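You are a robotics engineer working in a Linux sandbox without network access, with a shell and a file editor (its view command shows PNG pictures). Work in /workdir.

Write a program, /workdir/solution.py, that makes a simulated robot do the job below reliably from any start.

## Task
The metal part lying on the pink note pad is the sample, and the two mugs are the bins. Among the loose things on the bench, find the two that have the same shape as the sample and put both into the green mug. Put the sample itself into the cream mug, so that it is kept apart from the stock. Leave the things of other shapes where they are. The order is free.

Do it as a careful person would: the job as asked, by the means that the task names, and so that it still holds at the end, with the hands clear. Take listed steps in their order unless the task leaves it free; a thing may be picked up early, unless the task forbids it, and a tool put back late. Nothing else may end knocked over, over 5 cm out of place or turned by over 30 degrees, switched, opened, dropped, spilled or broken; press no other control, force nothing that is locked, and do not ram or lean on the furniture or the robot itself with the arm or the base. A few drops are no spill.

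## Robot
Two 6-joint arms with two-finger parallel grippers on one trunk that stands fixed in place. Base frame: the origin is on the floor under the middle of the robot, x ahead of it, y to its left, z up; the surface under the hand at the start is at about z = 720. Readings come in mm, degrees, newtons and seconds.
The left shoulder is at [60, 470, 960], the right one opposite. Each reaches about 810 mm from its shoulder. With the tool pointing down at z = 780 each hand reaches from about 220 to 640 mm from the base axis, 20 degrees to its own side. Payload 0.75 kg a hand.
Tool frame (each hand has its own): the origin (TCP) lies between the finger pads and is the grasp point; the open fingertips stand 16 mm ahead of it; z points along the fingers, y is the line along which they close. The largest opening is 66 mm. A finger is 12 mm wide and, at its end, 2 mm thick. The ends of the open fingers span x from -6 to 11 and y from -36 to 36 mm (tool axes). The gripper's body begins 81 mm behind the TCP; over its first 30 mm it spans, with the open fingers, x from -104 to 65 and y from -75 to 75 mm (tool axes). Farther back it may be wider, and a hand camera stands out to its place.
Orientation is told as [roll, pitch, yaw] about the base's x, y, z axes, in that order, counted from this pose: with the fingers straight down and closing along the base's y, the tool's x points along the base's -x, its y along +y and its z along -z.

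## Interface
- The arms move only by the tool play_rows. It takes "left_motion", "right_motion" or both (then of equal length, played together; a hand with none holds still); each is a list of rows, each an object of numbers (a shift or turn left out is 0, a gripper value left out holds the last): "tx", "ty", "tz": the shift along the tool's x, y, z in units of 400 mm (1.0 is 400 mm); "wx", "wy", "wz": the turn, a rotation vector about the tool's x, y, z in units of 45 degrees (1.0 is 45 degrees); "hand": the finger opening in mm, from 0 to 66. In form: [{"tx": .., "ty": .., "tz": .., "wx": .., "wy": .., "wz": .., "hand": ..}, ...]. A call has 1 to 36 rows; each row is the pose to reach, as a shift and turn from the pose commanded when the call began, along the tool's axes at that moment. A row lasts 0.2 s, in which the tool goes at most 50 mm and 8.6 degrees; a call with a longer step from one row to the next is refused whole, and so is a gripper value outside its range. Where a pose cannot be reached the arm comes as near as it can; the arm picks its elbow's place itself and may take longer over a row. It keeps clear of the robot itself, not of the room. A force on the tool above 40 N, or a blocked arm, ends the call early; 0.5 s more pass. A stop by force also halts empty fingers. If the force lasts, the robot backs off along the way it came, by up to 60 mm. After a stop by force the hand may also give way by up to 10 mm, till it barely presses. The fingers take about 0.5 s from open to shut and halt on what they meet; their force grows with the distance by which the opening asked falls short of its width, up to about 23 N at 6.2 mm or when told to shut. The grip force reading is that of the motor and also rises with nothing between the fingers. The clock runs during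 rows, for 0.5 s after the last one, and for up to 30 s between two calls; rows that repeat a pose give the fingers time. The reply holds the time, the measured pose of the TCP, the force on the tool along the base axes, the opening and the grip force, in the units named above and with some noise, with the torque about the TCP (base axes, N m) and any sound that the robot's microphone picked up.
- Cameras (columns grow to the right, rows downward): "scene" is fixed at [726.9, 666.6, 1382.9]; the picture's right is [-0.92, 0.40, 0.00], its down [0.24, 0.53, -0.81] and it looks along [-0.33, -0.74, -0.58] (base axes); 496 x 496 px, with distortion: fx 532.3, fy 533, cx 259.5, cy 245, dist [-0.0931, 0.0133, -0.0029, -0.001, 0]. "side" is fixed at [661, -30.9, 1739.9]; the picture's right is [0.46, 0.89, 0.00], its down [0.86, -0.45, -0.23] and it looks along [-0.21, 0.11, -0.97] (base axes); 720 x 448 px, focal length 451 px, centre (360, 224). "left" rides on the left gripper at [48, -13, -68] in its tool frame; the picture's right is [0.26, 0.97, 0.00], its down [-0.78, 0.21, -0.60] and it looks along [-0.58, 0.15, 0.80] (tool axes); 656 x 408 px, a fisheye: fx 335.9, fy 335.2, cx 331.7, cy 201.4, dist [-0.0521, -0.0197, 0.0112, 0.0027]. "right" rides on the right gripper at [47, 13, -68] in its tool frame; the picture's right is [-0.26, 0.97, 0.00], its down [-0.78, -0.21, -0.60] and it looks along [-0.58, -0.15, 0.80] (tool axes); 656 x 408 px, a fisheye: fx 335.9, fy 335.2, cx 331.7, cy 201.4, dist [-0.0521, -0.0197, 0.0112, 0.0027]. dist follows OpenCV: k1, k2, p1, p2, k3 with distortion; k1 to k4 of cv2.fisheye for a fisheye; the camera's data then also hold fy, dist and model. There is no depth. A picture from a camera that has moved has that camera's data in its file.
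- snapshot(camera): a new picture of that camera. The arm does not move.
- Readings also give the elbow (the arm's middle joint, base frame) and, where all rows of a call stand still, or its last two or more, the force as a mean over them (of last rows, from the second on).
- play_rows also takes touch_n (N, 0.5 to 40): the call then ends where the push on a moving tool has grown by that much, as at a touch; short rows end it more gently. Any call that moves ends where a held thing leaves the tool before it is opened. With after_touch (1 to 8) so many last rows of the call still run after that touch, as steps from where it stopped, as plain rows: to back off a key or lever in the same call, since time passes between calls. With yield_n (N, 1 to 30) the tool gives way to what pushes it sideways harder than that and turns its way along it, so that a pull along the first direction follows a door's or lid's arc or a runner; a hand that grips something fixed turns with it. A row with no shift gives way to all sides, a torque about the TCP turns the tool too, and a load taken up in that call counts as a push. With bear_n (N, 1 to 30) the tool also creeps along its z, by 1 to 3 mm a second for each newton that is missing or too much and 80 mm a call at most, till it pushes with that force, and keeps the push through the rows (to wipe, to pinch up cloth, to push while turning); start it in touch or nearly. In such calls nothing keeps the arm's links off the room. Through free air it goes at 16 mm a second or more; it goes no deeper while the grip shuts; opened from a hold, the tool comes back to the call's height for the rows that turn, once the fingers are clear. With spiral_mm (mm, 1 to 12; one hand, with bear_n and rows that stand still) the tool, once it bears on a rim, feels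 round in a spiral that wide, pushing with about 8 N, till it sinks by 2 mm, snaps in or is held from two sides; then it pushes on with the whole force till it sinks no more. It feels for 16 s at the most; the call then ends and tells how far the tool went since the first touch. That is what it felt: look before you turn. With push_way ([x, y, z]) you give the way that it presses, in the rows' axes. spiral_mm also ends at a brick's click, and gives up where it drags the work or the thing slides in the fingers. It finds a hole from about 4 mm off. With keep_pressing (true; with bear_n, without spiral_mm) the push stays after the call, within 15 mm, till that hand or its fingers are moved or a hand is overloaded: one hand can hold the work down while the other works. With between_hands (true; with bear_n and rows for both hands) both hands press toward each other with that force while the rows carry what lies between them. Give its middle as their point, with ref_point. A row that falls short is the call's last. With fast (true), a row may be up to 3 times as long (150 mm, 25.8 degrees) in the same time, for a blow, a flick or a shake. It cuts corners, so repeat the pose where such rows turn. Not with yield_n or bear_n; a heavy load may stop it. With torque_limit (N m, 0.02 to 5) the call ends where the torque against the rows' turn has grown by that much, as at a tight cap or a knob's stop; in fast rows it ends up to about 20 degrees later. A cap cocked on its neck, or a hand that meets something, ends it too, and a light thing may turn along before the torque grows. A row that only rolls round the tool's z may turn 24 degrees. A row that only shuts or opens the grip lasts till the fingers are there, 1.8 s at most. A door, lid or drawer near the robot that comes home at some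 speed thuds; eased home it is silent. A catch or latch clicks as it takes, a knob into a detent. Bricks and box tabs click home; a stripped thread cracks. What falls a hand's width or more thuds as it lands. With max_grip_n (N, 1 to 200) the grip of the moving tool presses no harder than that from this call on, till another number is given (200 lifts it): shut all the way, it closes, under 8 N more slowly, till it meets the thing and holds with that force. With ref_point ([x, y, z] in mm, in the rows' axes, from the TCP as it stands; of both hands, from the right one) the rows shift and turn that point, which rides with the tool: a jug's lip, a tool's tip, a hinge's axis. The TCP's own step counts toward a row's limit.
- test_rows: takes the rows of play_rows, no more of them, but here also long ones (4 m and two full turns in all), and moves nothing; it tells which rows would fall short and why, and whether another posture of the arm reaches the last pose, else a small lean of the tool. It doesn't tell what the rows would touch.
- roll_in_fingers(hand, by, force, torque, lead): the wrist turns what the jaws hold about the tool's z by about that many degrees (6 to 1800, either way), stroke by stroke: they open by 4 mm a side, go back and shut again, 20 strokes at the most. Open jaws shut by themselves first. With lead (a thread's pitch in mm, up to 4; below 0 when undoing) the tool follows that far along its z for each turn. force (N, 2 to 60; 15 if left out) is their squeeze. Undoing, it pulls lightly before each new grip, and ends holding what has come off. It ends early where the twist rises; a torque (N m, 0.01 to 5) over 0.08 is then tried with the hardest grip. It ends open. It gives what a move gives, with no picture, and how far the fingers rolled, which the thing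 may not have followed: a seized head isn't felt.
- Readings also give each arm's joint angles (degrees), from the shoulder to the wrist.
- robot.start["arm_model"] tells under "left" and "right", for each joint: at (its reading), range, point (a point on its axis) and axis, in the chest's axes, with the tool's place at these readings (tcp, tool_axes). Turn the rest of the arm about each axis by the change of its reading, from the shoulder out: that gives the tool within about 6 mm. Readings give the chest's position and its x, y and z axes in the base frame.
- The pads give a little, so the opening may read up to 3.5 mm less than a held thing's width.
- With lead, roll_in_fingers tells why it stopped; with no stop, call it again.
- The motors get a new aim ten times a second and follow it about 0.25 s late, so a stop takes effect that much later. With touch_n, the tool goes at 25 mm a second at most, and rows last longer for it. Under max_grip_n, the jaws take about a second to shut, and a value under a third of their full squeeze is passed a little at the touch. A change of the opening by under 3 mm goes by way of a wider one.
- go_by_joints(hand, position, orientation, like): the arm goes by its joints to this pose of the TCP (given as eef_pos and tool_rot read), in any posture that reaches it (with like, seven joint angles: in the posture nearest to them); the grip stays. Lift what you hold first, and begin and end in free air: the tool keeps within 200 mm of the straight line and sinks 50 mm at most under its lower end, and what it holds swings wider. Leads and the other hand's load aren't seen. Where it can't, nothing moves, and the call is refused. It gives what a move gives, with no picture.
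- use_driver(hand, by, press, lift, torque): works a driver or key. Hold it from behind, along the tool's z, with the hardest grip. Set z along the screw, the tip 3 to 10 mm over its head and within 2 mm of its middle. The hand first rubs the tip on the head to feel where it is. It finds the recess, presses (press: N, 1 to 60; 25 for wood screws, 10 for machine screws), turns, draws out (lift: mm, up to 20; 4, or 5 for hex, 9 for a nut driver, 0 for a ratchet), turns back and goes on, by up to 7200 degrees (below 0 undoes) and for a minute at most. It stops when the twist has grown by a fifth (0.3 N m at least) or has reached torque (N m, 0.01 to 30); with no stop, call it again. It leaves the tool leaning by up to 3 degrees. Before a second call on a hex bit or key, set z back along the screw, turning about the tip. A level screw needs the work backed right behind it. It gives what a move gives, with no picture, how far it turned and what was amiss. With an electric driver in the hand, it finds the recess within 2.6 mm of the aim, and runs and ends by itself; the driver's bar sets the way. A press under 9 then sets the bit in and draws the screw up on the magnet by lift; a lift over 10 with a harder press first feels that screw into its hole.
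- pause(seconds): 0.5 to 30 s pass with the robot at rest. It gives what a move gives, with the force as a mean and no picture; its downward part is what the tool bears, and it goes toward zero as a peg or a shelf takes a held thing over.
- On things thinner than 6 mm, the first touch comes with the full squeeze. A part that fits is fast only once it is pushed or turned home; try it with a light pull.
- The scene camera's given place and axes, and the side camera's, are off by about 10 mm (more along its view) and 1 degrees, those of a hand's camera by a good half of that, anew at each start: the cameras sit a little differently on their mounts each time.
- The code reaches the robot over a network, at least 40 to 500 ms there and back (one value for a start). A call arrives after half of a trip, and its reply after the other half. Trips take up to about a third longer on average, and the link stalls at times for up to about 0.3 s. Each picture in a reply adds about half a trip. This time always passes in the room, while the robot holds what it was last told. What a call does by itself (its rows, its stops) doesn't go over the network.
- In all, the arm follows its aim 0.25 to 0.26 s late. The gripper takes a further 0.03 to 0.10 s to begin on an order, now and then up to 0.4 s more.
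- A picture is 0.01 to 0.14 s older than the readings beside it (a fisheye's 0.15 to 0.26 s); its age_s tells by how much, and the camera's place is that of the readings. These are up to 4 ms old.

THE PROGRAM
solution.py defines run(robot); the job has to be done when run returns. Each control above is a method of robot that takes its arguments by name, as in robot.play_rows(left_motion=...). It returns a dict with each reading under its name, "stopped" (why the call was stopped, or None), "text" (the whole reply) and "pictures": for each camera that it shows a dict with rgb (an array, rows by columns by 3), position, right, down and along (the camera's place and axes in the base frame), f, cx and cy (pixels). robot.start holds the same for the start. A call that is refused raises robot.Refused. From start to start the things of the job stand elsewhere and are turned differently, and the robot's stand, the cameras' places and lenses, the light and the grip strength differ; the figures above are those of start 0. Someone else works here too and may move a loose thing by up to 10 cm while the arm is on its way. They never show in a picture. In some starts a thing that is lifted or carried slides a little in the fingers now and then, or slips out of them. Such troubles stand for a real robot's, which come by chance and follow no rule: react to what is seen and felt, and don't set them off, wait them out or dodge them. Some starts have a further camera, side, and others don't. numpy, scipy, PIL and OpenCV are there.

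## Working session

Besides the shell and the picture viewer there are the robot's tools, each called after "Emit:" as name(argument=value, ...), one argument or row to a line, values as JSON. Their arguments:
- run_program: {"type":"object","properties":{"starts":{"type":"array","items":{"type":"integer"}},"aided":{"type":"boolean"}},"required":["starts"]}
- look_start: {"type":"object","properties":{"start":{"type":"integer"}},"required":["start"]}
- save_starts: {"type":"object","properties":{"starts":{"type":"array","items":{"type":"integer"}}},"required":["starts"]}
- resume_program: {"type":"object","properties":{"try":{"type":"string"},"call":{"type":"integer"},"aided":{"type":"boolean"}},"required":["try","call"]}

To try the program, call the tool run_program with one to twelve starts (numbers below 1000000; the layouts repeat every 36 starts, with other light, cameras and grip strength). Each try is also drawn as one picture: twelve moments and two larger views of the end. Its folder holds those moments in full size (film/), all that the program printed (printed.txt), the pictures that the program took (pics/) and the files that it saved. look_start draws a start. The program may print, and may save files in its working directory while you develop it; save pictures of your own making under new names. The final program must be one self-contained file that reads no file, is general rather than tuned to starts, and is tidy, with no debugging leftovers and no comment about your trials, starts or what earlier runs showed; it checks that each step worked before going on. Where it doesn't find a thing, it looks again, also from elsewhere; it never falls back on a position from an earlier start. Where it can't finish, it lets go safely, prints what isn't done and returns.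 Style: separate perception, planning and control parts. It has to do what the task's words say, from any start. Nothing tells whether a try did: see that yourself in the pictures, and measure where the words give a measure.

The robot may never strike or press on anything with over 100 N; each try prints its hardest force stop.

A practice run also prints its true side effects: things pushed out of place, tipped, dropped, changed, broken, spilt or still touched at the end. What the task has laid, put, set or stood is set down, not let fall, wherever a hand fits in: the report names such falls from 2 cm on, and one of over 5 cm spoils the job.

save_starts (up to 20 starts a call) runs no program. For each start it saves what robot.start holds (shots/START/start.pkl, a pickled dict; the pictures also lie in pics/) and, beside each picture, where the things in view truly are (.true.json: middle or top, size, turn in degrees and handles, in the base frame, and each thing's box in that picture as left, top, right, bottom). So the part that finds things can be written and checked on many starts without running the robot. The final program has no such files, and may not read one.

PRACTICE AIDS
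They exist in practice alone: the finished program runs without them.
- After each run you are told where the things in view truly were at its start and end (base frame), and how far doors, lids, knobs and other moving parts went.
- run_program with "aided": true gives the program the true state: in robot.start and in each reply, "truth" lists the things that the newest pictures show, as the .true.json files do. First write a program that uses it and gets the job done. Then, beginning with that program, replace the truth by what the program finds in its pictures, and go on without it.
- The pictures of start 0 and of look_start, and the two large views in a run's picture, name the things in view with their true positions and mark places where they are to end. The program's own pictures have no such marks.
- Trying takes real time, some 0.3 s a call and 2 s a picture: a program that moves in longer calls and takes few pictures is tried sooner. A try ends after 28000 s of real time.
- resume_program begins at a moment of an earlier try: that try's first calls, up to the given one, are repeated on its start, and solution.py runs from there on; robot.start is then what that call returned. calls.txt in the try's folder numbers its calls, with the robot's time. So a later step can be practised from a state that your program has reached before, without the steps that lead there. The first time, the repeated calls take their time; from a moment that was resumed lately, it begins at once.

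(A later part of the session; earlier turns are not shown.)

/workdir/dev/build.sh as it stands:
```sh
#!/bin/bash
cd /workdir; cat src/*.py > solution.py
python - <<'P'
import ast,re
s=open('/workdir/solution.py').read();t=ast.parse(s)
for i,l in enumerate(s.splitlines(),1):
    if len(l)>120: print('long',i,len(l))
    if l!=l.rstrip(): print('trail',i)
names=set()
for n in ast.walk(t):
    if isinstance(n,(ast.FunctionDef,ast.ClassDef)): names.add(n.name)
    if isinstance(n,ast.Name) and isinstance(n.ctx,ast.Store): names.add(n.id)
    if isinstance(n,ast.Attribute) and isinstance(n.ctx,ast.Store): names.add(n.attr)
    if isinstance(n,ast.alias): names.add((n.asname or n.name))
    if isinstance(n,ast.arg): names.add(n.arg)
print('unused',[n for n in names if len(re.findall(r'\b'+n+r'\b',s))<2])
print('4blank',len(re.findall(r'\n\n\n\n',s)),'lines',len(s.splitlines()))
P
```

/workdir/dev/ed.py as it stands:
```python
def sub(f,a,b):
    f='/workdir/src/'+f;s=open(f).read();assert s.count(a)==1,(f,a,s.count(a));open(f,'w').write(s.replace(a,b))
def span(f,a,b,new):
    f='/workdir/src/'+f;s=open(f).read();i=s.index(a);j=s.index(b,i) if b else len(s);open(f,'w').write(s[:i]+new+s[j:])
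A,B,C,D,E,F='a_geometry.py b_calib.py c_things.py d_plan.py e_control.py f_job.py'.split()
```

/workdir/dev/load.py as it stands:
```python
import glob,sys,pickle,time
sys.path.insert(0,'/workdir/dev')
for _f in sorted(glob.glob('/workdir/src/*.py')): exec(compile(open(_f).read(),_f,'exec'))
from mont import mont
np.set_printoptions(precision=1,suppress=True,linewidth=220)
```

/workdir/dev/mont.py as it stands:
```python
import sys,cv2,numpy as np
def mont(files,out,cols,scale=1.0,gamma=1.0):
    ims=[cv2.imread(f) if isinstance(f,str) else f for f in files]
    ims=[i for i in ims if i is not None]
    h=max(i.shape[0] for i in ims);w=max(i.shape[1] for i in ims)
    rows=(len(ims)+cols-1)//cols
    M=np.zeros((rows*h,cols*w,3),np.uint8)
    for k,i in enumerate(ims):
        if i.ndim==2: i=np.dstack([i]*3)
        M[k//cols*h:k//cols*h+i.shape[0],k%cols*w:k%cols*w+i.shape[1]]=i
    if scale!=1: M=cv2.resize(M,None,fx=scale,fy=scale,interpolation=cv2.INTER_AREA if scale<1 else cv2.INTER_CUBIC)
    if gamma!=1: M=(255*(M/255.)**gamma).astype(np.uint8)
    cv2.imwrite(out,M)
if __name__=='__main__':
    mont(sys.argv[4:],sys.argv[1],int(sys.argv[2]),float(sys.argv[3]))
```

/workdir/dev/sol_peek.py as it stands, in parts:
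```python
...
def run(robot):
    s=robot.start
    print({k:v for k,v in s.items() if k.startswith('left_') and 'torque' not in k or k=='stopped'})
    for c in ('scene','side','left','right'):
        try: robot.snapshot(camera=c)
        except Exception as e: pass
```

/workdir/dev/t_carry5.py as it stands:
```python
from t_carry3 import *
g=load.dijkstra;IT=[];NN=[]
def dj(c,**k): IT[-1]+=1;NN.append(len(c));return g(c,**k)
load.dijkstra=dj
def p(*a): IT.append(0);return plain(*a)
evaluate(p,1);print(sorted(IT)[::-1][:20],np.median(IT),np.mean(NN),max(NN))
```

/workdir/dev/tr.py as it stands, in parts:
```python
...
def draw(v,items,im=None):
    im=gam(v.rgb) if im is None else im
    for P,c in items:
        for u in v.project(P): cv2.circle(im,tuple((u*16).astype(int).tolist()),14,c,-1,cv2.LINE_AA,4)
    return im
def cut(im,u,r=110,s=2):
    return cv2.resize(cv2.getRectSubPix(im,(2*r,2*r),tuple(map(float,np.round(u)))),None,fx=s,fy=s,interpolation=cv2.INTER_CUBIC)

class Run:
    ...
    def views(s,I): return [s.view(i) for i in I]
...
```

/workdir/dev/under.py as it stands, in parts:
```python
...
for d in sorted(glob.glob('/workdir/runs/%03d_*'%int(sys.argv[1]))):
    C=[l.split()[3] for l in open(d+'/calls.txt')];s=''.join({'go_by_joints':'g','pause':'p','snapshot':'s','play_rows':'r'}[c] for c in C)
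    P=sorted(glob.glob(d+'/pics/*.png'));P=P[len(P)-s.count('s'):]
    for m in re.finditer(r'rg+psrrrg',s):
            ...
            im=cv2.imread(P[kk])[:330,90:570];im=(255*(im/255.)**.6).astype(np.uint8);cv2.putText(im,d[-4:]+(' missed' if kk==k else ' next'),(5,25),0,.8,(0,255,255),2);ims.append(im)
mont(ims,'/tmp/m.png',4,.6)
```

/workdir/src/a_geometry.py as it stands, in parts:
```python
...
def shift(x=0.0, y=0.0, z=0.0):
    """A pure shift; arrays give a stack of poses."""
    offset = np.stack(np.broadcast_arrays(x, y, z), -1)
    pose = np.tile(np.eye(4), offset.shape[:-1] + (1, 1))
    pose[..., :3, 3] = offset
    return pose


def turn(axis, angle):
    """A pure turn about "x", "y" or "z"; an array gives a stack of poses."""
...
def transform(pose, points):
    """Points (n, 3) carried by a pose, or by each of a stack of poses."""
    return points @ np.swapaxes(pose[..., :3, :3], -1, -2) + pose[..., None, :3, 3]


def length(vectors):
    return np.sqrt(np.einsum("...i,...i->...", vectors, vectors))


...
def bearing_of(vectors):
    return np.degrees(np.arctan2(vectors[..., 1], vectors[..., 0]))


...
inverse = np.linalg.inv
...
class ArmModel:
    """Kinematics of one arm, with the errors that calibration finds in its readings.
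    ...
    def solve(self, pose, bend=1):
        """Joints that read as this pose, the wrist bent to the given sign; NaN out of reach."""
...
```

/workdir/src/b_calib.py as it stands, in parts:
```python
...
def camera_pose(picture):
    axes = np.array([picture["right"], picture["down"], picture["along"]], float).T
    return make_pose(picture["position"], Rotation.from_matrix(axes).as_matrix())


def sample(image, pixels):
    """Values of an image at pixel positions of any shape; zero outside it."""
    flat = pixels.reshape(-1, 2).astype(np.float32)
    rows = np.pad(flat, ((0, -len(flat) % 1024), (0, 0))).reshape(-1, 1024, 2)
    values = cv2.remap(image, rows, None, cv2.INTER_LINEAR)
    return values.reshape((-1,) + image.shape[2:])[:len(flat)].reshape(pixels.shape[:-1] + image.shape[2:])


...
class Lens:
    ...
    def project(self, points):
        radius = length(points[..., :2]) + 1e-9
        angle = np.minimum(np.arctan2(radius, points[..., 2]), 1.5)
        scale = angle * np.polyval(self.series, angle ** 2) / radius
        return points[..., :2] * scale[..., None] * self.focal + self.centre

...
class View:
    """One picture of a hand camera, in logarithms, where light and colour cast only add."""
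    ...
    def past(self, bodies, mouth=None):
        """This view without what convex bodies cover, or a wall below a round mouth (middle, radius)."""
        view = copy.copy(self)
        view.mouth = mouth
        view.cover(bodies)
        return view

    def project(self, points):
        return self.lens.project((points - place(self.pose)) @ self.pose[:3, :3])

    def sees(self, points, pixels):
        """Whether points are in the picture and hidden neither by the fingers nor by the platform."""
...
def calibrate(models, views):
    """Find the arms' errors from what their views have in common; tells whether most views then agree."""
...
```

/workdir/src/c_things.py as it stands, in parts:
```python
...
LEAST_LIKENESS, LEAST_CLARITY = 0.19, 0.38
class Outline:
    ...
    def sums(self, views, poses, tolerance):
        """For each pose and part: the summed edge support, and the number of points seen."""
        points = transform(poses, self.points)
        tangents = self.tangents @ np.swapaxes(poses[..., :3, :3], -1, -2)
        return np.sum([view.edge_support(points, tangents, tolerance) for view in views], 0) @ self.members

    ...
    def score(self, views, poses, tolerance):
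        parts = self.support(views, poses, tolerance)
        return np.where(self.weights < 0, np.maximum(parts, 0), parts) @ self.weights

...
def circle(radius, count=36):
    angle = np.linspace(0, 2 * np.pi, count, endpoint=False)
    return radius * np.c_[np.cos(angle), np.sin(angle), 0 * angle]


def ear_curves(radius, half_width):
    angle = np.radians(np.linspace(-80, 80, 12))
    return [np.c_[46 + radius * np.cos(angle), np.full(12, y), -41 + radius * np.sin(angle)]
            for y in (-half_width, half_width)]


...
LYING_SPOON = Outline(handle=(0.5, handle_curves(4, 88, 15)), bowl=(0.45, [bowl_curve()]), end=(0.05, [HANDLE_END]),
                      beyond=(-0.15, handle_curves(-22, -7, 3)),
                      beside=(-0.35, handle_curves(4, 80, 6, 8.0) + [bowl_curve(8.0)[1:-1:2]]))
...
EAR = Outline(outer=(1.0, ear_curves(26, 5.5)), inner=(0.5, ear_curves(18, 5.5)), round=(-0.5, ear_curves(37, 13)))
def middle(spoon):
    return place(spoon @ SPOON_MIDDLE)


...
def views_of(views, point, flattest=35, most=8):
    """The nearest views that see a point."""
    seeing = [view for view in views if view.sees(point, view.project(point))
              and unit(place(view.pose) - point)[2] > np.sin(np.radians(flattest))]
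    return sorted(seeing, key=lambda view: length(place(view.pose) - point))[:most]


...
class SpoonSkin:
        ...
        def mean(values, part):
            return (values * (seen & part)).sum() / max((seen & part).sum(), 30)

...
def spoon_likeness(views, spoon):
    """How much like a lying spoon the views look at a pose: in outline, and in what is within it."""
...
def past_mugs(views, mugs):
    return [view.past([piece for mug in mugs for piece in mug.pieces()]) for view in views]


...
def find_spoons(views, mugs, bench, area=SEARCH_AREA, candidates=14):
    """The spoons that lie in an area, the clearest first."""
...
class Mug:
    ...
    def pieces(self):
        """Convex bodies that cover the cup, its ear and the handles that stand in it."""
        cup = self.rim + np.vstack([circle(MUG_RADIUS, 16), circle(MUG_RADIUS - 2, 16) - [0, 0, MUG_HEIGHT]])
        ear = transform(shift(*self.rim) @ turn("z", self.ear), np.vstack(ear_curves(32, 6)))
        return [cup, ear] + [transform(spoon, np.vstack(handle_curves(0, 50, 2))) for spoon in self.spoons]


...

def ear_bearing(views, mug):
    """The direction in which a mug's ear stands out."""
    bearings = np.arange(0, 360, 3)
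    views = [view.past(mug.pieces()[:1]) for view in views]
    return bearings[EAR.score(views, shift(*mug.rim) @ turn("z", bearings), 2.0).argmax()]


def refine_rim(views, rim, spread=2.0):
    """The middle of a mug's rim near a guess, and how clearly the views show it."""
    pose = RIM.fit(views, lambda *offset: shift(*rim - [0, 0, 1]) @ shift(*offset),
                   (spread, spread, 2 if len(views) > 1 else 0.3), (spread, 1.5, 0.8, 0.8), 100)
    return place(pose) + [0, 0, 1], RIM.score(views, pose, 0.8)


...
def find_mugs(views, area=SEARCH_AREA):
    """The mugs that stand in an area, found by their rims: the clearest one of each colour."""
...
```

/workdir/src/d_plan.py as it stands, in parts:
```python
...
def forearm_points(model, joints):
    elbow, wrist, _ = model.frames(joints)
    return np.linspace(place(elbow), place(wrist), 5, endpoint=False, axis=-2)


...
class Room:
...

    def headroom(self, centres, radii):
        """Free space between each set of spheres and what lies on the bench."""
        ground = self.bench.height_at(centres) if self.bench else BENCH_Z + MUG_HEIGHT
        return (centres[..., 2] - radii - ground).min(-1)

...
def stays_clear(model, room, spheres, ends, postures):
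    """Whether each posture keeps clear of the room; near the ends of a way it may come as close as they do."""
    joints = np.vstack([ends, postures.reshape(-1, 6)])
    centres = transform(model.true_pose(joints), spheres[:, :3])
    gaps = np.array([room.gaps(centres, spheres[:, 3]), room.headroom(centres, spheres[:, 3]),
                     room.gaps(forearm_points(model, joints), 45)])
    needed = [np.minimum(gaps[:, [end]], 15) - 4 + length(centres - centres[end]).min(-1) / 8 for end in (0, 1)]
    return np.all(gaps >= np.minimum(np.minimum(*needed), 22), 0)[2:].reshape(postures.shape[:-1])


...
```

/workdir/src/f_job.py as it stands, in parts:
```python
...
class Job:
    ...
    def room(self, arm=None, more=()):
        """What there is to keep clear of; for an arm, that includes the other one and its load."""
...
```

```bash
cd /workdir/dev; cat > ears2.py <<'E'
from tr import *
out=[];Bs=np.arange(0,360,3);CL=np.vstack([ear_curves(22,0)[0][2:-2],ear_curves(22,2)[0][2:-2],ear_curves(22,2)[1][2:-2]])
for f in sorted(glob.glob('../runs/*/data.pkl'))[int(sys.argv[1])::2]:
    if int(f[8:11])<21: continue
    R=Run(f[8:-9]);k=0
    for c in R.calls:
        if c[0]=='find_mugs' and k<8:
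            k+=1;V=R.views(c[1]);T=[t for i in c[1] for t in R.L[i]['truth'] or [] if t['name']=='mug'][::-1]
            for m in c[3].values():
                t=min(T[:2],key=lambda t:length((t['centre']-m.rim)[:2]));near=views_of(V,m.rim,14)
                if len(V)==3 and length(np.mean([v.project(m.rim) for v in V],0)-[330,80])>90 and len(c[3])>1: continue
                W=[v.past(m.pieces()[:1]) for v in near];P=shift(*m.rim)@turn('z',Bs);pts=transform(P,CL);col=[];seen=[];rc=[]
                for v,w in zip(near,W):
                    px=w.project(pts);col.append(sample(w.colour,px)-v.cast);seen.append(w.sees(pts,px))
                    q=m.rim+circle(37);px=v.project(q);rc.append(np.median(sample(v.colour,px)[v.sees(q,px)],0)-v.cast)
                out.append(dict(r=f[8:-9],i=c[1][0],n=len(V),c=m.colour,t=t['yaw'],rim=m.rim,sums=np.array([EAR.sums([w],P,2.0) for w in W]),s=EAR.score(W,P,2.0),s1=EAR.score(W,P,1.0),col=np.array(col,np.float16),seen=np.array(seen),rc=np.array(rc)))
pickle.dump(out,open('ears2_%s.pkl'%sys.argv[1],'wb'))
E
export OMP_NUM_THREADS=1; (python ears2.py 0 & python ears2.py 1; wait) 2>&1 | tail -3; cat > ears3.py <<'E'
from tr import *
D=sum([pickle.load(open('ears2_%d.pkl'%i,'rb')) for i in(0,1)],[]);Bs=np.arange(0,360,3)
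def ev(name,f,show=0):
    S=[f(d) for d in D];e=np.array([abs((Bs[s.argmax()]-d['t']+180)%360-180) for s,d in zip(S,D)]);m=np.array([s.max() for s in S]);loc=np.array([d['n']==3 for d in D]);g=np.array([d['c']=='green' for d in D])
    print(name,'close',(e[loc&g]>15).sum(),(e[loc&~g]>15).sum(),'/',loc.sum(),'survey',(e[~loc]>15).sum(),'/',(~loc).sum(),'right',(100*np.percentile(m[e<=15],[1,5,25,50])).round(),'wrong',(100*np.sort(m[e>15])[::-1][:8]).round())
    if show: print([(d['r'],d['i'],d['c'],int(x)) for d,x in zip(D,e) if x>15])
def cue(d,f):
    return (f(d['col'].astype(float),d)*d['seen']).sum((0,2))/np.maximum(d['seen'].sum((0,2)),.6*np.sqrt(len(d['seen']))*24)
if __name__=='__main__':
    ev('edge2',lambda d:d['s']);ev('edge1',lambda d:d['s1'])
    for c in('green','cream'):
        A=np.vstack([d['col'][:,int(d['t']%360/3)][d['seen'][:,int(d['t']%360/3)]] for d in D if d['c']==c]).astype(float);O=np.vstack([d['col'][:,int((d['t']+k)%360/3)][d['seen'][:,int((d['t']+k)%360/3)]] for d in D if d['c']==c for k in(90,180,270)]).astype(float)
        for X in(A,O): print(c,*[(100*np.percentile(X@w,[5,25,50,75,95])).round() for w in([1/3]*3,[-1,1,0],[0,1,-1])])
E
python ears3.py
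```

```text
edge2 close 16 3 / 239 survey 4 / 164 right [ 9. 20. 27. 32.] wrong [49. 47. 45. 41. 36. 36. 35. 34.]
edge1 close 23 2 / 239 survey 3 / 164 right [16. 23. 31. 38.] wrong [70. 63. 62. 56. 53. 52. 51. 51.]
green [-87. -43. -11.  18.  49.] [11. 29. 36. 39. 43.] [10. 26. 30. 33. 38.]
green [-67. -29.  -4.  38.  82.] [-7. -4. -2. -1.  2.] [-6. -3. -0.  2.  6.]
cream [-25.  13.  43.  80. 126.] [-4. -1.  1.  2.  4.] [-2.  2.  5.  8. 12.]
cream [-67. -34.  -0.  35.  74.] [-6. -3. -2. -0.  3.] [-5. -2. -0.  2.  6.]
```

```bash
cd /workdir/dev; cat > ears4.py <<'E'
from ears3 import *
for nm,Wc in (('b',[.6,.6,.6]),('b+y',[.4,5,-4.2]),('none',[0,0,0])):
  W={'green':[-3,3,0],'cream':Wc}
  C=[cue(d,lambda c,d:np.clip(c@W[d['c']],0,1)) for d in D]
  for d,c in zip(D,C): d['k']=c
  for w in(.25,.5,1):
    ev('%s %.2f t2'%(nm,w),lambda d:d['s']+w*d['k']);ev('%s %.2f t1'%(nm,w),lambda d:d['s1']+w*d['k'],nm=='none' and w==1)
E
python ears4.py | sed 's/right.*wrong/wrong/'
```

```text
b 0.25 t2 close 3 5 / 239 survey 7 / 164 wrong [49. 42. 38. 35. 31. 30. 28. 26.]
b 0.25 t1 close 9 5 / 239 survey 5 / 164 wrong [73. 66. 65. 65. 54. 49. 48. 43.]
b 0.50 t2 close 0 16 / 239 survey 15 / 164 wrong [70. 57. 52. 51. 51. 50. 50. 50.]
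b 0.50 t1 close 2 16 / 239 survey 13 / 164 wrong [77. 76. 59. 59. 53. 53. 52. 51.]
b 1.00 t2 close 0 31 / 239 survey 29 / 164 wrong [120. 112. 106. 102. 102. 102. 101. 100.]
b 1.00 t1 close 2 25 / 239 survey 24 / 164 wrong [126. 106. 104. 102. 101. 101. 101. 100.]
b+y 0.25 t2 close 3 2 / 239 survey 6 / 164 wrong [49. 42. 31. 30. 28. 24. 24. 20.]
b+y 0.25 t1 close 9 2 / 239 survey 5 / 164 wrong [73. 66. 65. 65. 54. 49. 48. 43.]
b+y 0.50 t2 close 0 2 / 239 survey 9 / 164 wrong [65. 47. 46. 40. 40. 34. 30. 30.]
b+y 0.50 t1 close 2 2 / 239 survey 7 / 164 wrong [77. 71. 47. 46. 41. 40. 39. 33.]
b+y 1.00 t2 close 0 6 / 239 survey 14 / 164 wrong [110.  94.  92.  89.  84.  82.  81.  79.]
b+y 1.00 t1 close 2 6 / 239 survey 11 / 164 wrong [116.  94.  92.  86.  82.  82.  80.  79.]
none 0.25 t2 close 3 3 / 239 survey 4 / 164 wrong [49. 42. 31. 29. 25. 20. 12. 11.]
none 0.25 t1 close 9 2 / 239 survey 3 / 164 wrong [73. 66. 65. 65. 54. 49. 48. 43.]
none 0.50 t2 close 0 3 / 239 survey 4 / 164 wrong [29. 25. 20. 12. 11.  3.  1.]
none 0.50 t1 close 2 2 / 239 survey 3 / 164 wrong [77. 32. 28. 22. 13. 13.  4.]
none 1.00 t2 close 0 3 / 239 survey 4 / 164 wrong [29. 25. 20. 12. 11.  3.  1.]
none 1.00 t1 close 2 2 / 239 survey 3 / 164 wrong [64. 32. 28. 22. 15. 13.  4.]
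[('022_start121', 33, 'green', 16), ('024_start130', 18, 'cream', 167), ('034_start1018', 0, 'cream', 22), ('034_start1022', 0, 'cream', 111), ('022_start120', 36, 'cream', 111), ('022_start120', 45, 'cream', 111), ('022_start124', 24, 'green', 146)]
```

```bash
cd /workdir/dev; cat > e1.py <<'E'
from ed import *
sub(D,'''    def headroom(self, centres, radii):''','''    def sweep_gaps(self, centres, radii):
        """Free space between each set of spheres and the mugs' ears, whichever way these may point."""
        offsets = centres[..., None, :] - np.reshape([mug.rim for mug in self.mugs], (-1, 3))
        gaps = np.hypot(length(offsets[..., :2]) - 45, offsets[..., 2] + 40) - 26
        return (gaps.min(-1, initial=np.inf) - radii).min(-1)

    def headroom(self, centres, radii):''')
sub(D,'''    gaps = np.array([room.gaps(centres, spheres[:, 3]), room.headroom(centres, spheres[:, 3]),
                     room.gaps(forearm_points(model, joints), 45)])
''','''    gaps = np.array([measure(centres, spheres[:, 3]) for measure in (room.gaps, room.sweep_gaps, room.headroom)]
                    + [room.gaps(forearm_points(model, joints), 45)])
''')
span(C,'def ear_bearing(views, mug):','def refine_rim','''def green_share(views, points):
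    """The share of each row of points that looks green in the views."""
    total, count = 0.0, 0.0
    for view in views:
        pixels = view.project(points)
        seen = view.sees(points, pixels)
        total = total + (np.clip((sample(view.colour, pixels) - view.cast) @ [-3, 3, 0], 0, 1) * seen).mean(-1)
        count = count + seen.mean(-1)
    return total / np.maximum(count, 1)


def ear_bearing(views, mug):
    """The direction in which a mug's ear stands out. Its colour tells a green ear from two spoons' handles."""
    bearings = np.arange(0, 360, 3)
    poses = shift(*mug.rim) @ turn("z", bearings)
    views = [view.past(mug.pieces()[:1]) for view in views]
    scores = EAR.score(views, poses, 2.0)
    if mug.colour == "green":
        scores += 0.7 * green_share(views, transform(poses, ear_curves(22, 0)[0][2:-2]))
    return bearings[scores.argmax()]


''')
E
python e1.py; cat > ears5.py <<'E'
from tr import *
for e in pickle.load(open('ears.pkl','rb')):
    if e[0]>15 and e[4]=='green' and e[1]>'021':
        R=Run(e[1]);c=[c for c in R.calls if c[0]=='find_mugs' and c[1][0]==e[2]][0];m=c[3]['green'];V=views_of(R.views(c[1]),m.rim,14)
        print('%d(%d)'%(abs((ear_bearing(V,m)-e[6]+180)%360-180),len(V)),end=' ')
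E
export OMP_NUM_THREADS=1; (python ears5.py; python t_route3.py | tail -4) & python t_carry5.py; wait
```

```text
116(1) 1(3) 1(3) 86(2) 0(2) 1(3) 2(3) 1(3) 0(3) 2(3) 1(3) 1(3) 0(3) 18(2) 1(3) 1(3) 1(3) 1(3) 2(3) 890 old [  1 825  46  15   3] new [  0 825  58   7] [  4.    3.4 785.9   3.    0.2 785.9] [  2.3   0.2 401.8   2.1   0.1 351.8]
[[  0.    3.4   0.    3.    0.1 266.5]]
90 [  1.3   2.4 400. ] stops 3.1 t 0.4 0.9
[('24_132', 161, 11, 19, 439), ('24_134', 199, 9, 11, 332), ('22_122', 132, 0, 10, 462), ('21_117', 194, 3, 10, 404), ('25_141', 294, 0, 10, 524), ('22_120', 131, 13, 9, 281), ('22_119', 162, 2, 8, 519), ('22_119', 117, 2, 8, 569)]
[73, 43, 34, 25, 22, 21, 20, 17, 16, 16, 16, 16, 16, 15, 15, 15, 15, 13, 13, 12] 5.0 151.1038961038961 234
```

```bash
cd /workdir/dev; cat > fp.py <<'E'
from tr import *
import json
R=Run('36_1030');d='/workdir/runs/035_start1030/';n=sum('snapshot' in l for l in open(d+'calls.txt'));P=sorted(glob.glob(d+'pics/*.png'));P=P[len(P)-n:][:18];V=[]
for p,l in zip(P,R.L):
    j=json.load(open(p[:-3]+'json'));s=l['side'];M=R.M[s];q=M.solve(camera_pose(j)@inverse(ArmModel(R.d['start'],s).mount))
    V.append(View(dict(l['pic'],rgb=cv2.imread(p)[...,::-1]),M,q,66))
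calibrate(list(R.M.values()),V);G=find_mugs(V);load_ll=LEAST_LIKENESS
import load;load.LEAST_LIKENESS=.08
S=find_spoons(V,G.values(),None);W=past_mugs(V,G.values());ims=[]
for s in S:
    print(middle(s),bearing_of(s[:3,0]).round(),spoon_likeness(W,s).round(2));v=views_of(W,middle(s))[0];ims.append(cut(draw(v,[(transform(s,LYING_SPOON.points[:55]),(0,255,255))]),v.project(middle(s)),110,1.3))
mont(ims,'/tmp/m.png',5)
E
python fp.py
```

```text
[252.3 -57.5 725.8] 1.0 0.53
[230.9 167.7 726.4] 10.0 0.52
[ 393.3 -216.6  736.8] -88.0 0.37
[ 633.7 -141.9  735.7] 85.0 0.29
[639.5 233.9 735. ] -159.0 0.1
```

View /tmp/m.png

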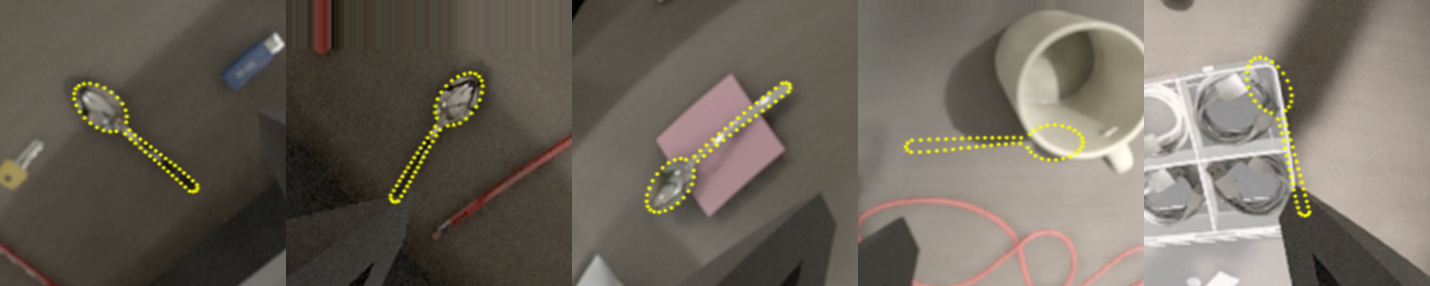

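```bash
cd /workdir; dev/build.sh; cp solution.py dev/sol_v4.py; md5sum solution.py
```

```text
unused []
4blank 0 lines 2050
211ced6ff3fbcafb21458003ee890288  solution.py
```

Emit:
run_program(
  starts=[1034,1035,1036,1037,1038,1039,1040,1041,1042,1043],
)

```text
start 1034: the program ran to its end; ended at 332 s after 207 calls; force stops 0; side effects: none; picture: runs/040_start1034/film.png
truly, at the start (base frame, mm): teaspoon middle [315.0, 226.0, 727.0], turned -32.0 degrees; mug middle [544.0, 211.0, 767.0], turned -107.0 degrees; teaspoon middle [280.0, 42.0, 727.0], turned -165.0 degrees; teaspoon middle [445.0, -170.0, 736.0], turned -90.0 degrees; mug middle [584.0, -33.0, 767.0], turned 74.0 degrees; usb stick middle [295.0, -120.0, 724.0], turned -90.0 degrees; pencil middle [310.0, 150.0, 724.0], turned -5.0 degrees; room key middle [365.0, 70.0, 721.0], turned -90.0 degrees; sticky notes middle [445.0, -170.0, 725.0], turned -90.0 degrees; marker pen middle [350.0, 340.0, 729.0], turned -10.0 degrees
truly, at the end (base frame, mm): teaspoon middle [558.0, 211.0, 790.0], turned 124.0 degrees; mug middle [544.0, 211.0, 767.0], turned -106.0 degrees; teaspoon middle [558.0, 225.0, 784.0], turned 140.0 degrees; teaspoon middle [593.0, -30.0, 792.0], turned -134.0 degrees; mug middle [584.0, -33.0, 767.0], turned 74.0 degrees; marker pen middle [350.0, 340.0, 729.0], turned -10.0 degrees
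truly, parts that move: left bench drawer slides from 0 (shut) to 360 (open) mm: 0 at the start, 0 to 0 on the way, 0 at the end; right bench drawer slides from 0 (shut) to 360 (open) mm: 0 at the start, 0 to 0 on the way, 0 at the end
Done: the sample into the cream mug.
Done: the first matching spoon into the green mug.
Done: the second matching spoon into the green mug.

start 1035: the program ran to its end; ended at 368 s after 261 calls; force stops 0; side effects: none; picture: runs/040_start1035/film.png
truly, at the start (base frame, mm): teaspoon middle [315.0, 268.0, 727.0], turned 4.0 degrees; mug middle [502.0, 139.0, 767.0], turned -83.0 degrees; teaspoon middle [238.0, 47.0, 727.0], turned -55.0 degrees; teaspoon middle [395.0, -120.0, 736.0], turned -90.0 degrees; mug middle [551.0, -62.0, 767.0], turned 148.0 degrees; sticky notes middle [395.0, -120.0, 725.0], turned -90.0 degrees; usb stick middle [245.0, -70.0, 724.0], turned -90.0 degrees; room key middle [315.0, 120.0, 721.0], turned -90.0 degrees; pencil middle [260.0, 200.0, 724.0], turned -5.0 degrees; marker pen middle [300.0, 390.0, 729.0], turned -10.0 degrees
truly, at the end (base frame, mm): teaspoon middle [516.0, 152.0, 788.0], turned 169.0 degrees; mug middle [502.0, 139.0, 767.0], turned -83.0 degrees; teaspoon middle [523.0, 156.0, 792.0], turned -179.0 degrees; teaspoon middle [575.0, -51.0, 791.0], turned -112.0 degrees; mug middle [551.0, -62.0, 767.0], turned 148.0 degrees; marker pen middle [300.0, 390.0, 729.0], turned -10.0 degrees; right white pillow middle [630.0, -556.0, 794.0]
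truly, parts that move: right lamp switch turns from -7 (shut) to 7 (open) degrees: 7 at the start, 7 to 7 on the way, 7 at the end
Setback: the left arm stopped: stopped in row 6 (left hand): the held thing left the tool; the commanded pose is now the measured one.
Done: the sample into the cream mug.
Done: the first matching spoon into the green mug.
Done: the second matching spoon into the green mug.

start 1036: the program ran to its end; ended at 419 s after 288 calls; force stops 0; side effects: none; picture: runs/040_start1036/film.png
truly, at the start (base frame, mm): teaspoon middle [424.0, 245.0, 727.0], turned -39.0 degrees; mug middle [489.0, 122.0, 767.0], turned -7.0 degrees; teaspoon middle [244.0, 38.0, 727.0], turned -107.0 degrees; teaspoon middle [395.0, -170.0, 736.0], turned -90.0 degrees; mug middle [430.0, 20.0, 767.0], turned 179.0 degrees; marker pen middle [300.0, 340.0, 729.0], turned -10.0 degrees; pencil middle [260.0, 150.0, 724.0], turned -5.0 degrees; usb stick middle [245.0, -120.0, 724.0], turned -90.0 degrees; room key middle [315.0, 70.0, 721.0], turned -90.0 degrees; sticky notes middle [395.0, -170.0, 725.0], turned -90.0 degrees; front left coiled white cable wide plug middle [606.0, 239.0, 735.0], turned 36.0 degrees; coiled ivory cable small plug middle [618.0, 154.0, 732.0], turned -163.0 degrees; front left coiled white cable small plug middle [630.0, 261.0, 734.0], turned 56.0 degrees; front left coiled white cable middle [626.0, 238.0, 727.0]; coiled ivory cable middle [637.0, 176.0, 727.0]; coiled ivory cable wide plug middle [658.0, 171.0, 735.0], turned -150.0 degrees
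truly, at the end (base frame, mm): teaspoon middle [480.0, 118.0, 785.0], turned 179.0 degrees; mug middle [489.0, 122.0, 767.0], turned -7.0 degrees; teaspoon middle [494.0, 127.0, 791.0], turned -162.0 degrees; teaspoon middle [454.0, 41.0, 791.0], turned -123.0 degrees; mug middle [430.0, 20.0, 767.0], turned 179.0 degrees; marker pen middle [300.0, 340.0, 729.0], turned -10.0 degrees; right white pillow middle [630.0, -606.0, 794.0]
truly, parts that move: right lamp switch turns from -7 (shut) to 7 (open) degrees: 7 at the start, 7 to 7 on the way, 7 at the end; left lamp switch turns from -7 (shut) to 7 (open) degrees: -7 at the start, -7 to -7 on the way, -7 at the end
Setback: the left fingers stand 0.0 mm apart, which is no spoon's handle.
While recovering: the left arm stopped: stopped in row 1 (left hand): the held thing left the tool; the commanded pose is now the measured one.
Setback: the left fingers stand 1.6 mm apart, which is no spoon's handle.
Setback: the right fingers stand 0.0 mm apart, which is no spoon's handle.
While recovering: the right arm stopped: stopped in row 1 (right hand): the held thing left the tool; the commanded pose is now the measured one.
Done: the sample into the cream mug.
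Done: the first matching spoon into the green mug.
Done: the second matching spoon into the green mug.

start 1037: the program ran to its end; ended at 303 s after 205 calls; force stops 0; side effects: none; picture: runs/040_start1037/film.png
truly, at the start (base frame, mm): teaspoon middle [288.0, 141.0, 727.0], turned -163.0 degrees; mug middle [560.0, 120.0, 767.0], turned -26.0 degrees; teaspoon middle [339.0, -106.0, 727.0], turned -108.0 degrees; teaspoon middle [495.0, -270.0, 736.0], turned -90.0 degrees; mug middle [700.0, -164.0, 767.0], turned 116.0 degrees; pencil middle [360.0, 50.0, 724.0], turned -5.0 degrees; room key middle [415.0, -30.0, 721.0], turned -90.0 degrees; marker pen middle [400.0, 240.0, 729.0], turned -10.0 degrees; usb stick middle [345.0, -220.0, 724.0], turned -90.0 degrees; sticky notes middle [495.0, -270.0, 725.0], turned -90.0 degrees
truly, at the end (base frame, mm): teaspoon middle [560.0, 120.0, 789.0], turned 163.0 degrees; mug middle [560.0, 120.0, 767.0], turned -26.0 degrees; teaspoon middle [568.0, 130.0, 792.0], turned -167.0 degrees; teaspoon middle [724.0, -162.0, 792.0], turned -141.0 degrees; mug middle [700.0, -164.0, 767.0], turned 116.0 degrees; marker pen middle [400.0, 240.0, 729.0], turned -10.0 degrees; usb stick middle [345.0, -220.0, 724.0], turned -90.0 degrees; sticky notes middle [505.0, -268.0, 725.0], turned -92.0 degrees
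truly, parts that move: left bench drawer slides from 0 (shut) to 360 (open) mm: 0 at the start, 0 to 0 on the way, 0 at the end; right bench drawer slides from 0 (shut) to 360 (open) mm: 0 at the start, 0 to 0 on the way, 0 at the end; right lamp switch turns from -7 (shut) to 7 (open) degrees: 7 at the start, 7 to 7 on the way, 7 at the end; left lamp switch turns from -7 (shut) to 7 (open) degrees: -7 at the start, -7 to -7 on the way, -7 at the end; fan speed dial turns from 0 (shut) to 240 (open) degrees: 0 at the start, 0 to 0 on the way, 0 at the end
Done: the sample into the cream mug.
Done: the first matching spoon into the green mug.
Done: the second matching spoon into the green mug.

start 1038: the program ran to its end; ended at 336 s after 235 calls; force stops 0; side effects: none; picture: runs/040_start1038/film.png
truly, at the start (base frame, mm): teaspoon middle [322.0, 203.0, 727.0], turned 176.0 degrees; mug middle [525.0, 163.0, 767.0], turned -135.0 degrees; teaspoon middle [281.0, -41.0, 727.0], turned -148.0 degrees; teaspoon middle [445.0, -220.0, 736.0], turned -90.0 degrees; mug middle [581.0, -169.0, 767.0], turned 18.0 degrees; pencil middle [310.0, 100.0, 724.0], turned -5.0 degrees; usb stick middle [295.0, -170.0, 724.0], turned -90.0 degrees; room key middle [365.0, 20.0, 721.0], turned -90.0 degrees; sticky notes middle [445.0, -220.0, 725.0], turned -90.0 degrees; marker pen middle [350.0, 290.0, 729.0], turned -10.0 degrees; front left coiled white cable wide plug middle [656.0, 189.0, 735.0], turned 36.0 degrees; coiled ivory cable small plug middle [668.0, 104.0, 732.0], turned -163.0 degrees; front left coiled white cable middle [676.0, 188.0, 727.0]; front left coiled white cable small plug middle [680.0, 211.0, 734.0], turned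 56.0 degrees; coiled ivory cable middle [687.0, 126.0, 727.0]
truly, at the end (base frame, mm): teaspoon middle [561.0, 180.0, 792.0], turned -152.0 degrees; mug middle [525.0, 163.0, 767.0], turned -135.0 degrees; teaspoon middle [558.0, 172.0, 790.0], turned -168.0 degrees; teaspoon middle [577.0, -159.0, 791.0], turned -136.0 degrees; mug middle [581.0, -169.0, 767.0], turned 18.0 degrees; marker pen middle [350.0, 290.0, 729.0], turned -10.0 degrees
truly, parts that move: left bench drawer slides from 0 (shut) to 360 (open) mm: 0 at the start, 0 to 0 on the way, 0 at the end; right bench drawer slides from 0 (shut) to 360 (open) mm: 0 at the start, 0 to 0 on the way, 0 at the end
Setback: the right arm stopped: stopped in row 6 (right hand): the held thing left the tool; the commanded pose is now the measured one.
Done: the sample into the cream mug.
Done: the first matching spoon into the green mug.
Done: the second matching spoon into the green mug.

start 1039: the program ran to its end; ended at 369 s after 246 calls; force stops 0; side effects: none; picture: runs/040_start1039/film.png
truly, at the start (base frame, mm): teaspoon middle [333.0, 300.0, 727.0], turned 175.0 degrees; mug middle [545.0, 206.0, 767.0], turned 33.0 degrees; teaspoon middle [362.0, 36.0, 727.0], turned -11.0 degrees; teaspoon middle [445.0, -120.0, 736.0], turned -90.0 degrees; mug middle [597.0, -20.0, 767.0], turned -27.0 degrees; usb stick middle [295.0, -70.0, 724.0], turned -90.0 degrees; pencil middle [310.0, 200.0, 724.0], turned -5.0 degrees; room key middle [365.0, 120.0, 721.0], turned -90.0 degrees; sticky notes middle [445.0, -120.0, 725.0], turned -90.0 degrees; marker pen middle [350.0, 390.0, 729.0], turned -10.0 degrees
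truly, at the end (base frame, mm): teaspoon middle [543.0, 206.0, 787.0], turned 162.0 degrees; mug middle [545.0, 206.0, 767.0], turned 33.0 degrees; teaspoon middle [542.0, 180.0, 790.0], turned 128.0 degrees; teaspoon middle [591.0, 9.0, 792.0], turned -114.0 degrees; mug middle [597.0, -20.0, 767.0], turned -27.0 degrees; marker pen middle [350.0, 390.0, 729.0], turned -10.0 degrees; pencil middle [310.0, 200.0, 724.0], turned -5.0 degrees
truly, parts that move: right bench drawer slides from 0 (shut) to 360 (open) mm: 0 at the start, 0 to 0 on the way, 0 at the end
Setback: the right fingers stand 0.0 mm apart, which is no spoon's handle.
While recovering: the right arm stopped: stopped in row 1 (right hand): the held thing left the tool; the commanded pose is now the measured one.
Setback: the first matching spoon is no longer under the hand.
Done: the sample into the cream mug.
Done: the first matching spoon into the green mug.
Done: the second matching spoon into the green mug.

start 1040: the program ran to its end; ended at 298 s after 207 calls; force stops 0; side effects: none; picture: runs/040_start1040/film.png
truly, at the start (base frame, mm): teaspoon middle [448.0, 172.0, 727.0], turned 89.0 degrees; mug middle [536.0, 122.0, 767.0], turned 84.0 degrees; teaspoon middle [273.0, -32.0, 727.0], turned 100.0 degrees; teaspoon middle [445.0, -220.0, 736.0], turned -90.0 degrees; mug middle [607.0, -90.0, 767.0], turned 131.0 degrees; usb stick middle [295.0, -170.0, 724.0], turned -90.0 degrees; sticky notes middle [445.0, -220.0, 725.0], turned -90.0 degrees; pencil middle [310.0, 100.0, 724.0], turned -5.0 degrees; marker pen middle [350.0, 290.0, 729.0], turned -10.0 degrees; room key middle [365.0, 20.0, 721.0], turned -90.0 degrees
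truly, at the end (base frame, mm): teaspoon middle [542.0, 84.0, 790.0], turned 141.0 degrees; mug middle [536.0, 122.0, 767.0], turned 84.0 degrees; teaspoon middle [553.0, 118.0, 792.0], turned -134.0 degrees; teaspoon middle [630.0, -85.0, 791.0], turned -133.0 degrees; mug middle [607.0, -90.0, 767.0], turned 131.0 degrees; marker pen middle [350.0, 290.0, 729.0], turned -10.0 degrees
truly, parts that move: left bench drawer slides from 0 (shut) to 360 (open) mm: 0 at the start, 0 to 0 on the way, 0 at the end; right bench drawer slides from 0 (shut) to 360 (open) mm: 0 at the start, 0 to 0 on the way, 0 at the end; right lamp switch turns from -7 (shut) to 7 (open) degrees: 7 at the start, 7 to 7 on the way, 7 at the end; left lamp switch turns from -7 (shut) to 7 (open) degrees: -7 at the start, -7 to -7 on the way, -7 at the end
Done: the sample into the cream mug.
Done: the first matching spoon into the green mug.
Done: the second matching spoon into the green mug.

start 1041: the program ran to its end; ended at 411 s after 281 calls; force stops 0; side effects: none; picture: runs/040_start1041/film.png
truly, at the start (base frame, mm): teaspoon middle [322.0, 209.0, 727.0], turned 7.0 degrees; mug middle [449.0, 89.0, 767.0], turned 167.0 degrees; teaspoon middle [397.0, -47.0, 727.0], turned 7.0 degrees; teaspoon middle [395.0, -220.0, 736.0], turned -90.0 degrees; mug middle [574.0, -152.0, 767.0], turned -157.0 degrees; room key middle [315.0, 20.0, 721.0], turned -90.0 degrees; pencil middle [260.0, 100.0, 724.0], turned -5.0 degrees; marker pen middle [300.0, 290.0, 729.0], turned -10.0 degrees; coiled ivory cable small plug middle [618.0, 104.0, 732.0], turned -163.0 degrees; front left coiled white cable wide plug middle [606.0, 189.0, 735.0], turned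 36.0 degrees; usb stick middle [245.0, -170.0, 724.0], turned -90.0 degrees; sticky notes middle [395.0, -220.0, 725.0], turned -90.0 degrees; coiled ivory cable middle [637.0, 126.0, 727.0]; front left coiled white cable middle [626.0, 188.0, 727.0]; front left coiled white cable small plug middle [630.0, 211.0, 734.0], turned 56.0 degrees; coiled ivory cable wide plug middle [658.0, 121.0, 735.0], turned -150.0 degrees
truly, at the end (base frame, mm): teaspoon middle [487.0, 77.0, 791.0], turned 167.0 degrees; mug middle [449.0, 89.0, 767.0], turned 167.0 degrees; teaspoon middle [465.0, 109.0, 792.0], turned -124.0 degrees; teaspoon middle [608.0, -127.0, 793.0], turned -154.0 degrees; mug middle [574.0, -152.0, 767.0], turned -157.0 degrees; marker pen middle [300.0, 290.0, 729.0], turned -10.0 degrees; sticky notes middle [400.0, -219.0, 725.0], turned -91.0 degrees
truly, parts that move: right lamp switch turns from -7 (shut) to 7 (open) degrees: 7 at the start, 7 to 7 on the way, 7 at the end; left lamp switch turns from -7 (shut) to 7 (open) degrees: -7 at the start, -7 to -7 on the way, -7 at the end; fan speed dial turns from 0 (shut) to 240 (open) degrees: 0 at the start, 0 to 0 on the way, 0 at the end
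Setback: the left arm stopped: stopped (left hand): the held thing left the tool; the commanded pose is now the measured one.
Setback: the second matching spoon is no longer under the hand.
Done: the sample into the cream mug.
Done: the first matching spoon into the green mug.
Done: the second matching spoon into the green mug.

start 1042: the program ran to its end; ended at 372 s after 265 calls; force stops 1, the hardest at 40 N; side effects: none; picture: runs/040_start1042/film.png
truly, at the start (base frame, mm): teaspoon middle [386.0, 218.0, 727.0], turned -176.0 degrees; mug middle [403.0, -16.0, 767.0], turned -3.0 degrees; teaspoon middle [203.0, 31.0, 727.0], turned 0.0 degrees; teaspoon middle [395.0, -220.0, 736.0], turned -90.0 degrees; mug middle [560.0, -68.0, 767.0], turned 85.0 degrees; pencil middle [260.0, 100.0, 724.0], turned -5.0 degrees; usb stick middle [245.0, -170.0, 724.0], turned -90.0 degrees; room key middle [315.0, 20.0, 721.0], turned -90.0 degrees; sticky notes middle [395.0, -220.0, 725.0], turned -90.0 degrees; marker pen middle [300.0, 290.0, 729.0], turned -10.0 degrees; front left coiled white cable wide plug middle [606.0, 189.0, 735.0], turned 36.0 degrees; coiled ivory cable small plug middle [618.0, 104.0, 732.0], turned -163.0 degrees; coiled ivory cable middle [637.0, 126.0, 727.0]; front left coiled white cable middle [626.0, 188.0, 727.0]; front left coiled white cable small plug middle [630.0, 211.0, 734.0], turned 56.0 degrees; coiled ivory cable wide plug middle [658.0, 121.0, 735.0], turned -150.0 degrees
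truly, at the end (base frame, mm): teaspoon middle [409.0, -19.0, 792.0], turned 171.0 degrees; mug middle [403.0, -16.0, 767.0], turned -3.0 degrees; teaspoon middle [402.0, -7.0, 789.0], turned -168.0 degrees; teaspoon middle [566.0, -65.0, 791.0], turned -114.0 degrees; mug middle [560.0, -68.0, 767.0], turned 85.0 degrees; marker pen middle [300.0, 290.0, 729.0], turned -10.0 degrees; sticky notes middle [399.0, -219.0, 725.0], turned -91.0 degrees
truly, parts that move: right lamp switch turns from -7 (shut) to 7 (open) degrees: 7 at the start, 7 to 7 on the way, 7 at the end; left lamp switch turns from -7 (shut) to 7 (open) degrees: -7 at the start, -7 to -7 on the way, -7 at the end
Setback: the second matching spoon is no longer under the hand.
Setback: the right arm stopped: stopped in row 7 (right hand): the force on the tool passed its limit at 40 N (the readings are from after the stop); the commanded pose is now the measured one.
Done: the sample into the cream mug.
Done: the first matching spoon into the green mug.
Done: the second matching spoon into the green mug.

start 1043: the program ran to its end; ended at 297 s after 207 calls; force stops 0; side effects: none; picture: runs/040_start1043/film.png
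truly, at the start (base frame, mm): teaspoon middle [285.0, 160.0, 727.0], turned -81.0 degrees; mug middle [599.0, 26.0, 767.0], turned 1.0 degrees; teaspoon middle [315.0, -66.0, 727.0], turned 141.0 degrees; teaspoon middle [495.0, -270.0, 736.0], turned -90.0 degrees; mug middle [687.0, -185.0, 767.0], turned 135.0 degrees; pencil middle [360.0, 50.0, 724.0], turned -5.0 degrees; marker pen middle [400.0, 240.0, 729.0], turned -10.0 degrees; usb stick middle [345.0, -220.0, 724.0], turned -90.0 degrees; room key middle [415.0, -30.0, 721.0], turned -90.0 degrees; sticky notes middle [495.0, -270.0, 725.0], turned -90.0 degrees
truly, at the end (base frame, mm): teaspoon middle [598.0, 19.0, 788.0], turned -176.0 degrees; mug middle [599.0, 26.0, 767.0], turned 1.0 degrees; teaspoon middle [598.0, 36.0, 790.0], turned -146.0 degrees; teaspoon middle [713.0, -182.0, 790.0], turned -137.0 degrees; mug middle [687.0, -185.0, 767.0], turned 135.0 degrees; marker pen middle [400.0, 240.0, 729.0], turned -10.0 degrees; usb stick middle [345.0, -220.0, 724.0], turned -90.0 degrees; sticky notes middle [504.0, -269.0, 725.0], turned -92.0 degrees
truly, parts that move: left bench drawer slides from 0 (shut) to 360 (open) mm: 0 at the start, 0 to 0 on the way, 0 at the end; right bench drawer slides from 0 (shut) to 360 (open) mm: 0 at the start, 0 to 0 on the way, 0 at the end; right lamp switch turns from -7 (shut) to 7 (open) degrees: 7 at the start, 7 to 7 on the way, 7 at the end; left lamp switch turns from -7 (shut) to 7 (open) degrees: -7 at the start, -7 to -7 on the way, -7 at the end; fan speed dial turns from 0 (shut) to 240 (open) degrees: 0 at the start, 0 to 0 on the way, 0 at the end
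Done: the sample into the cream mug.
Done: the first matching spoon into the green mug.
Done: the second matching spoon into the green mug.
```

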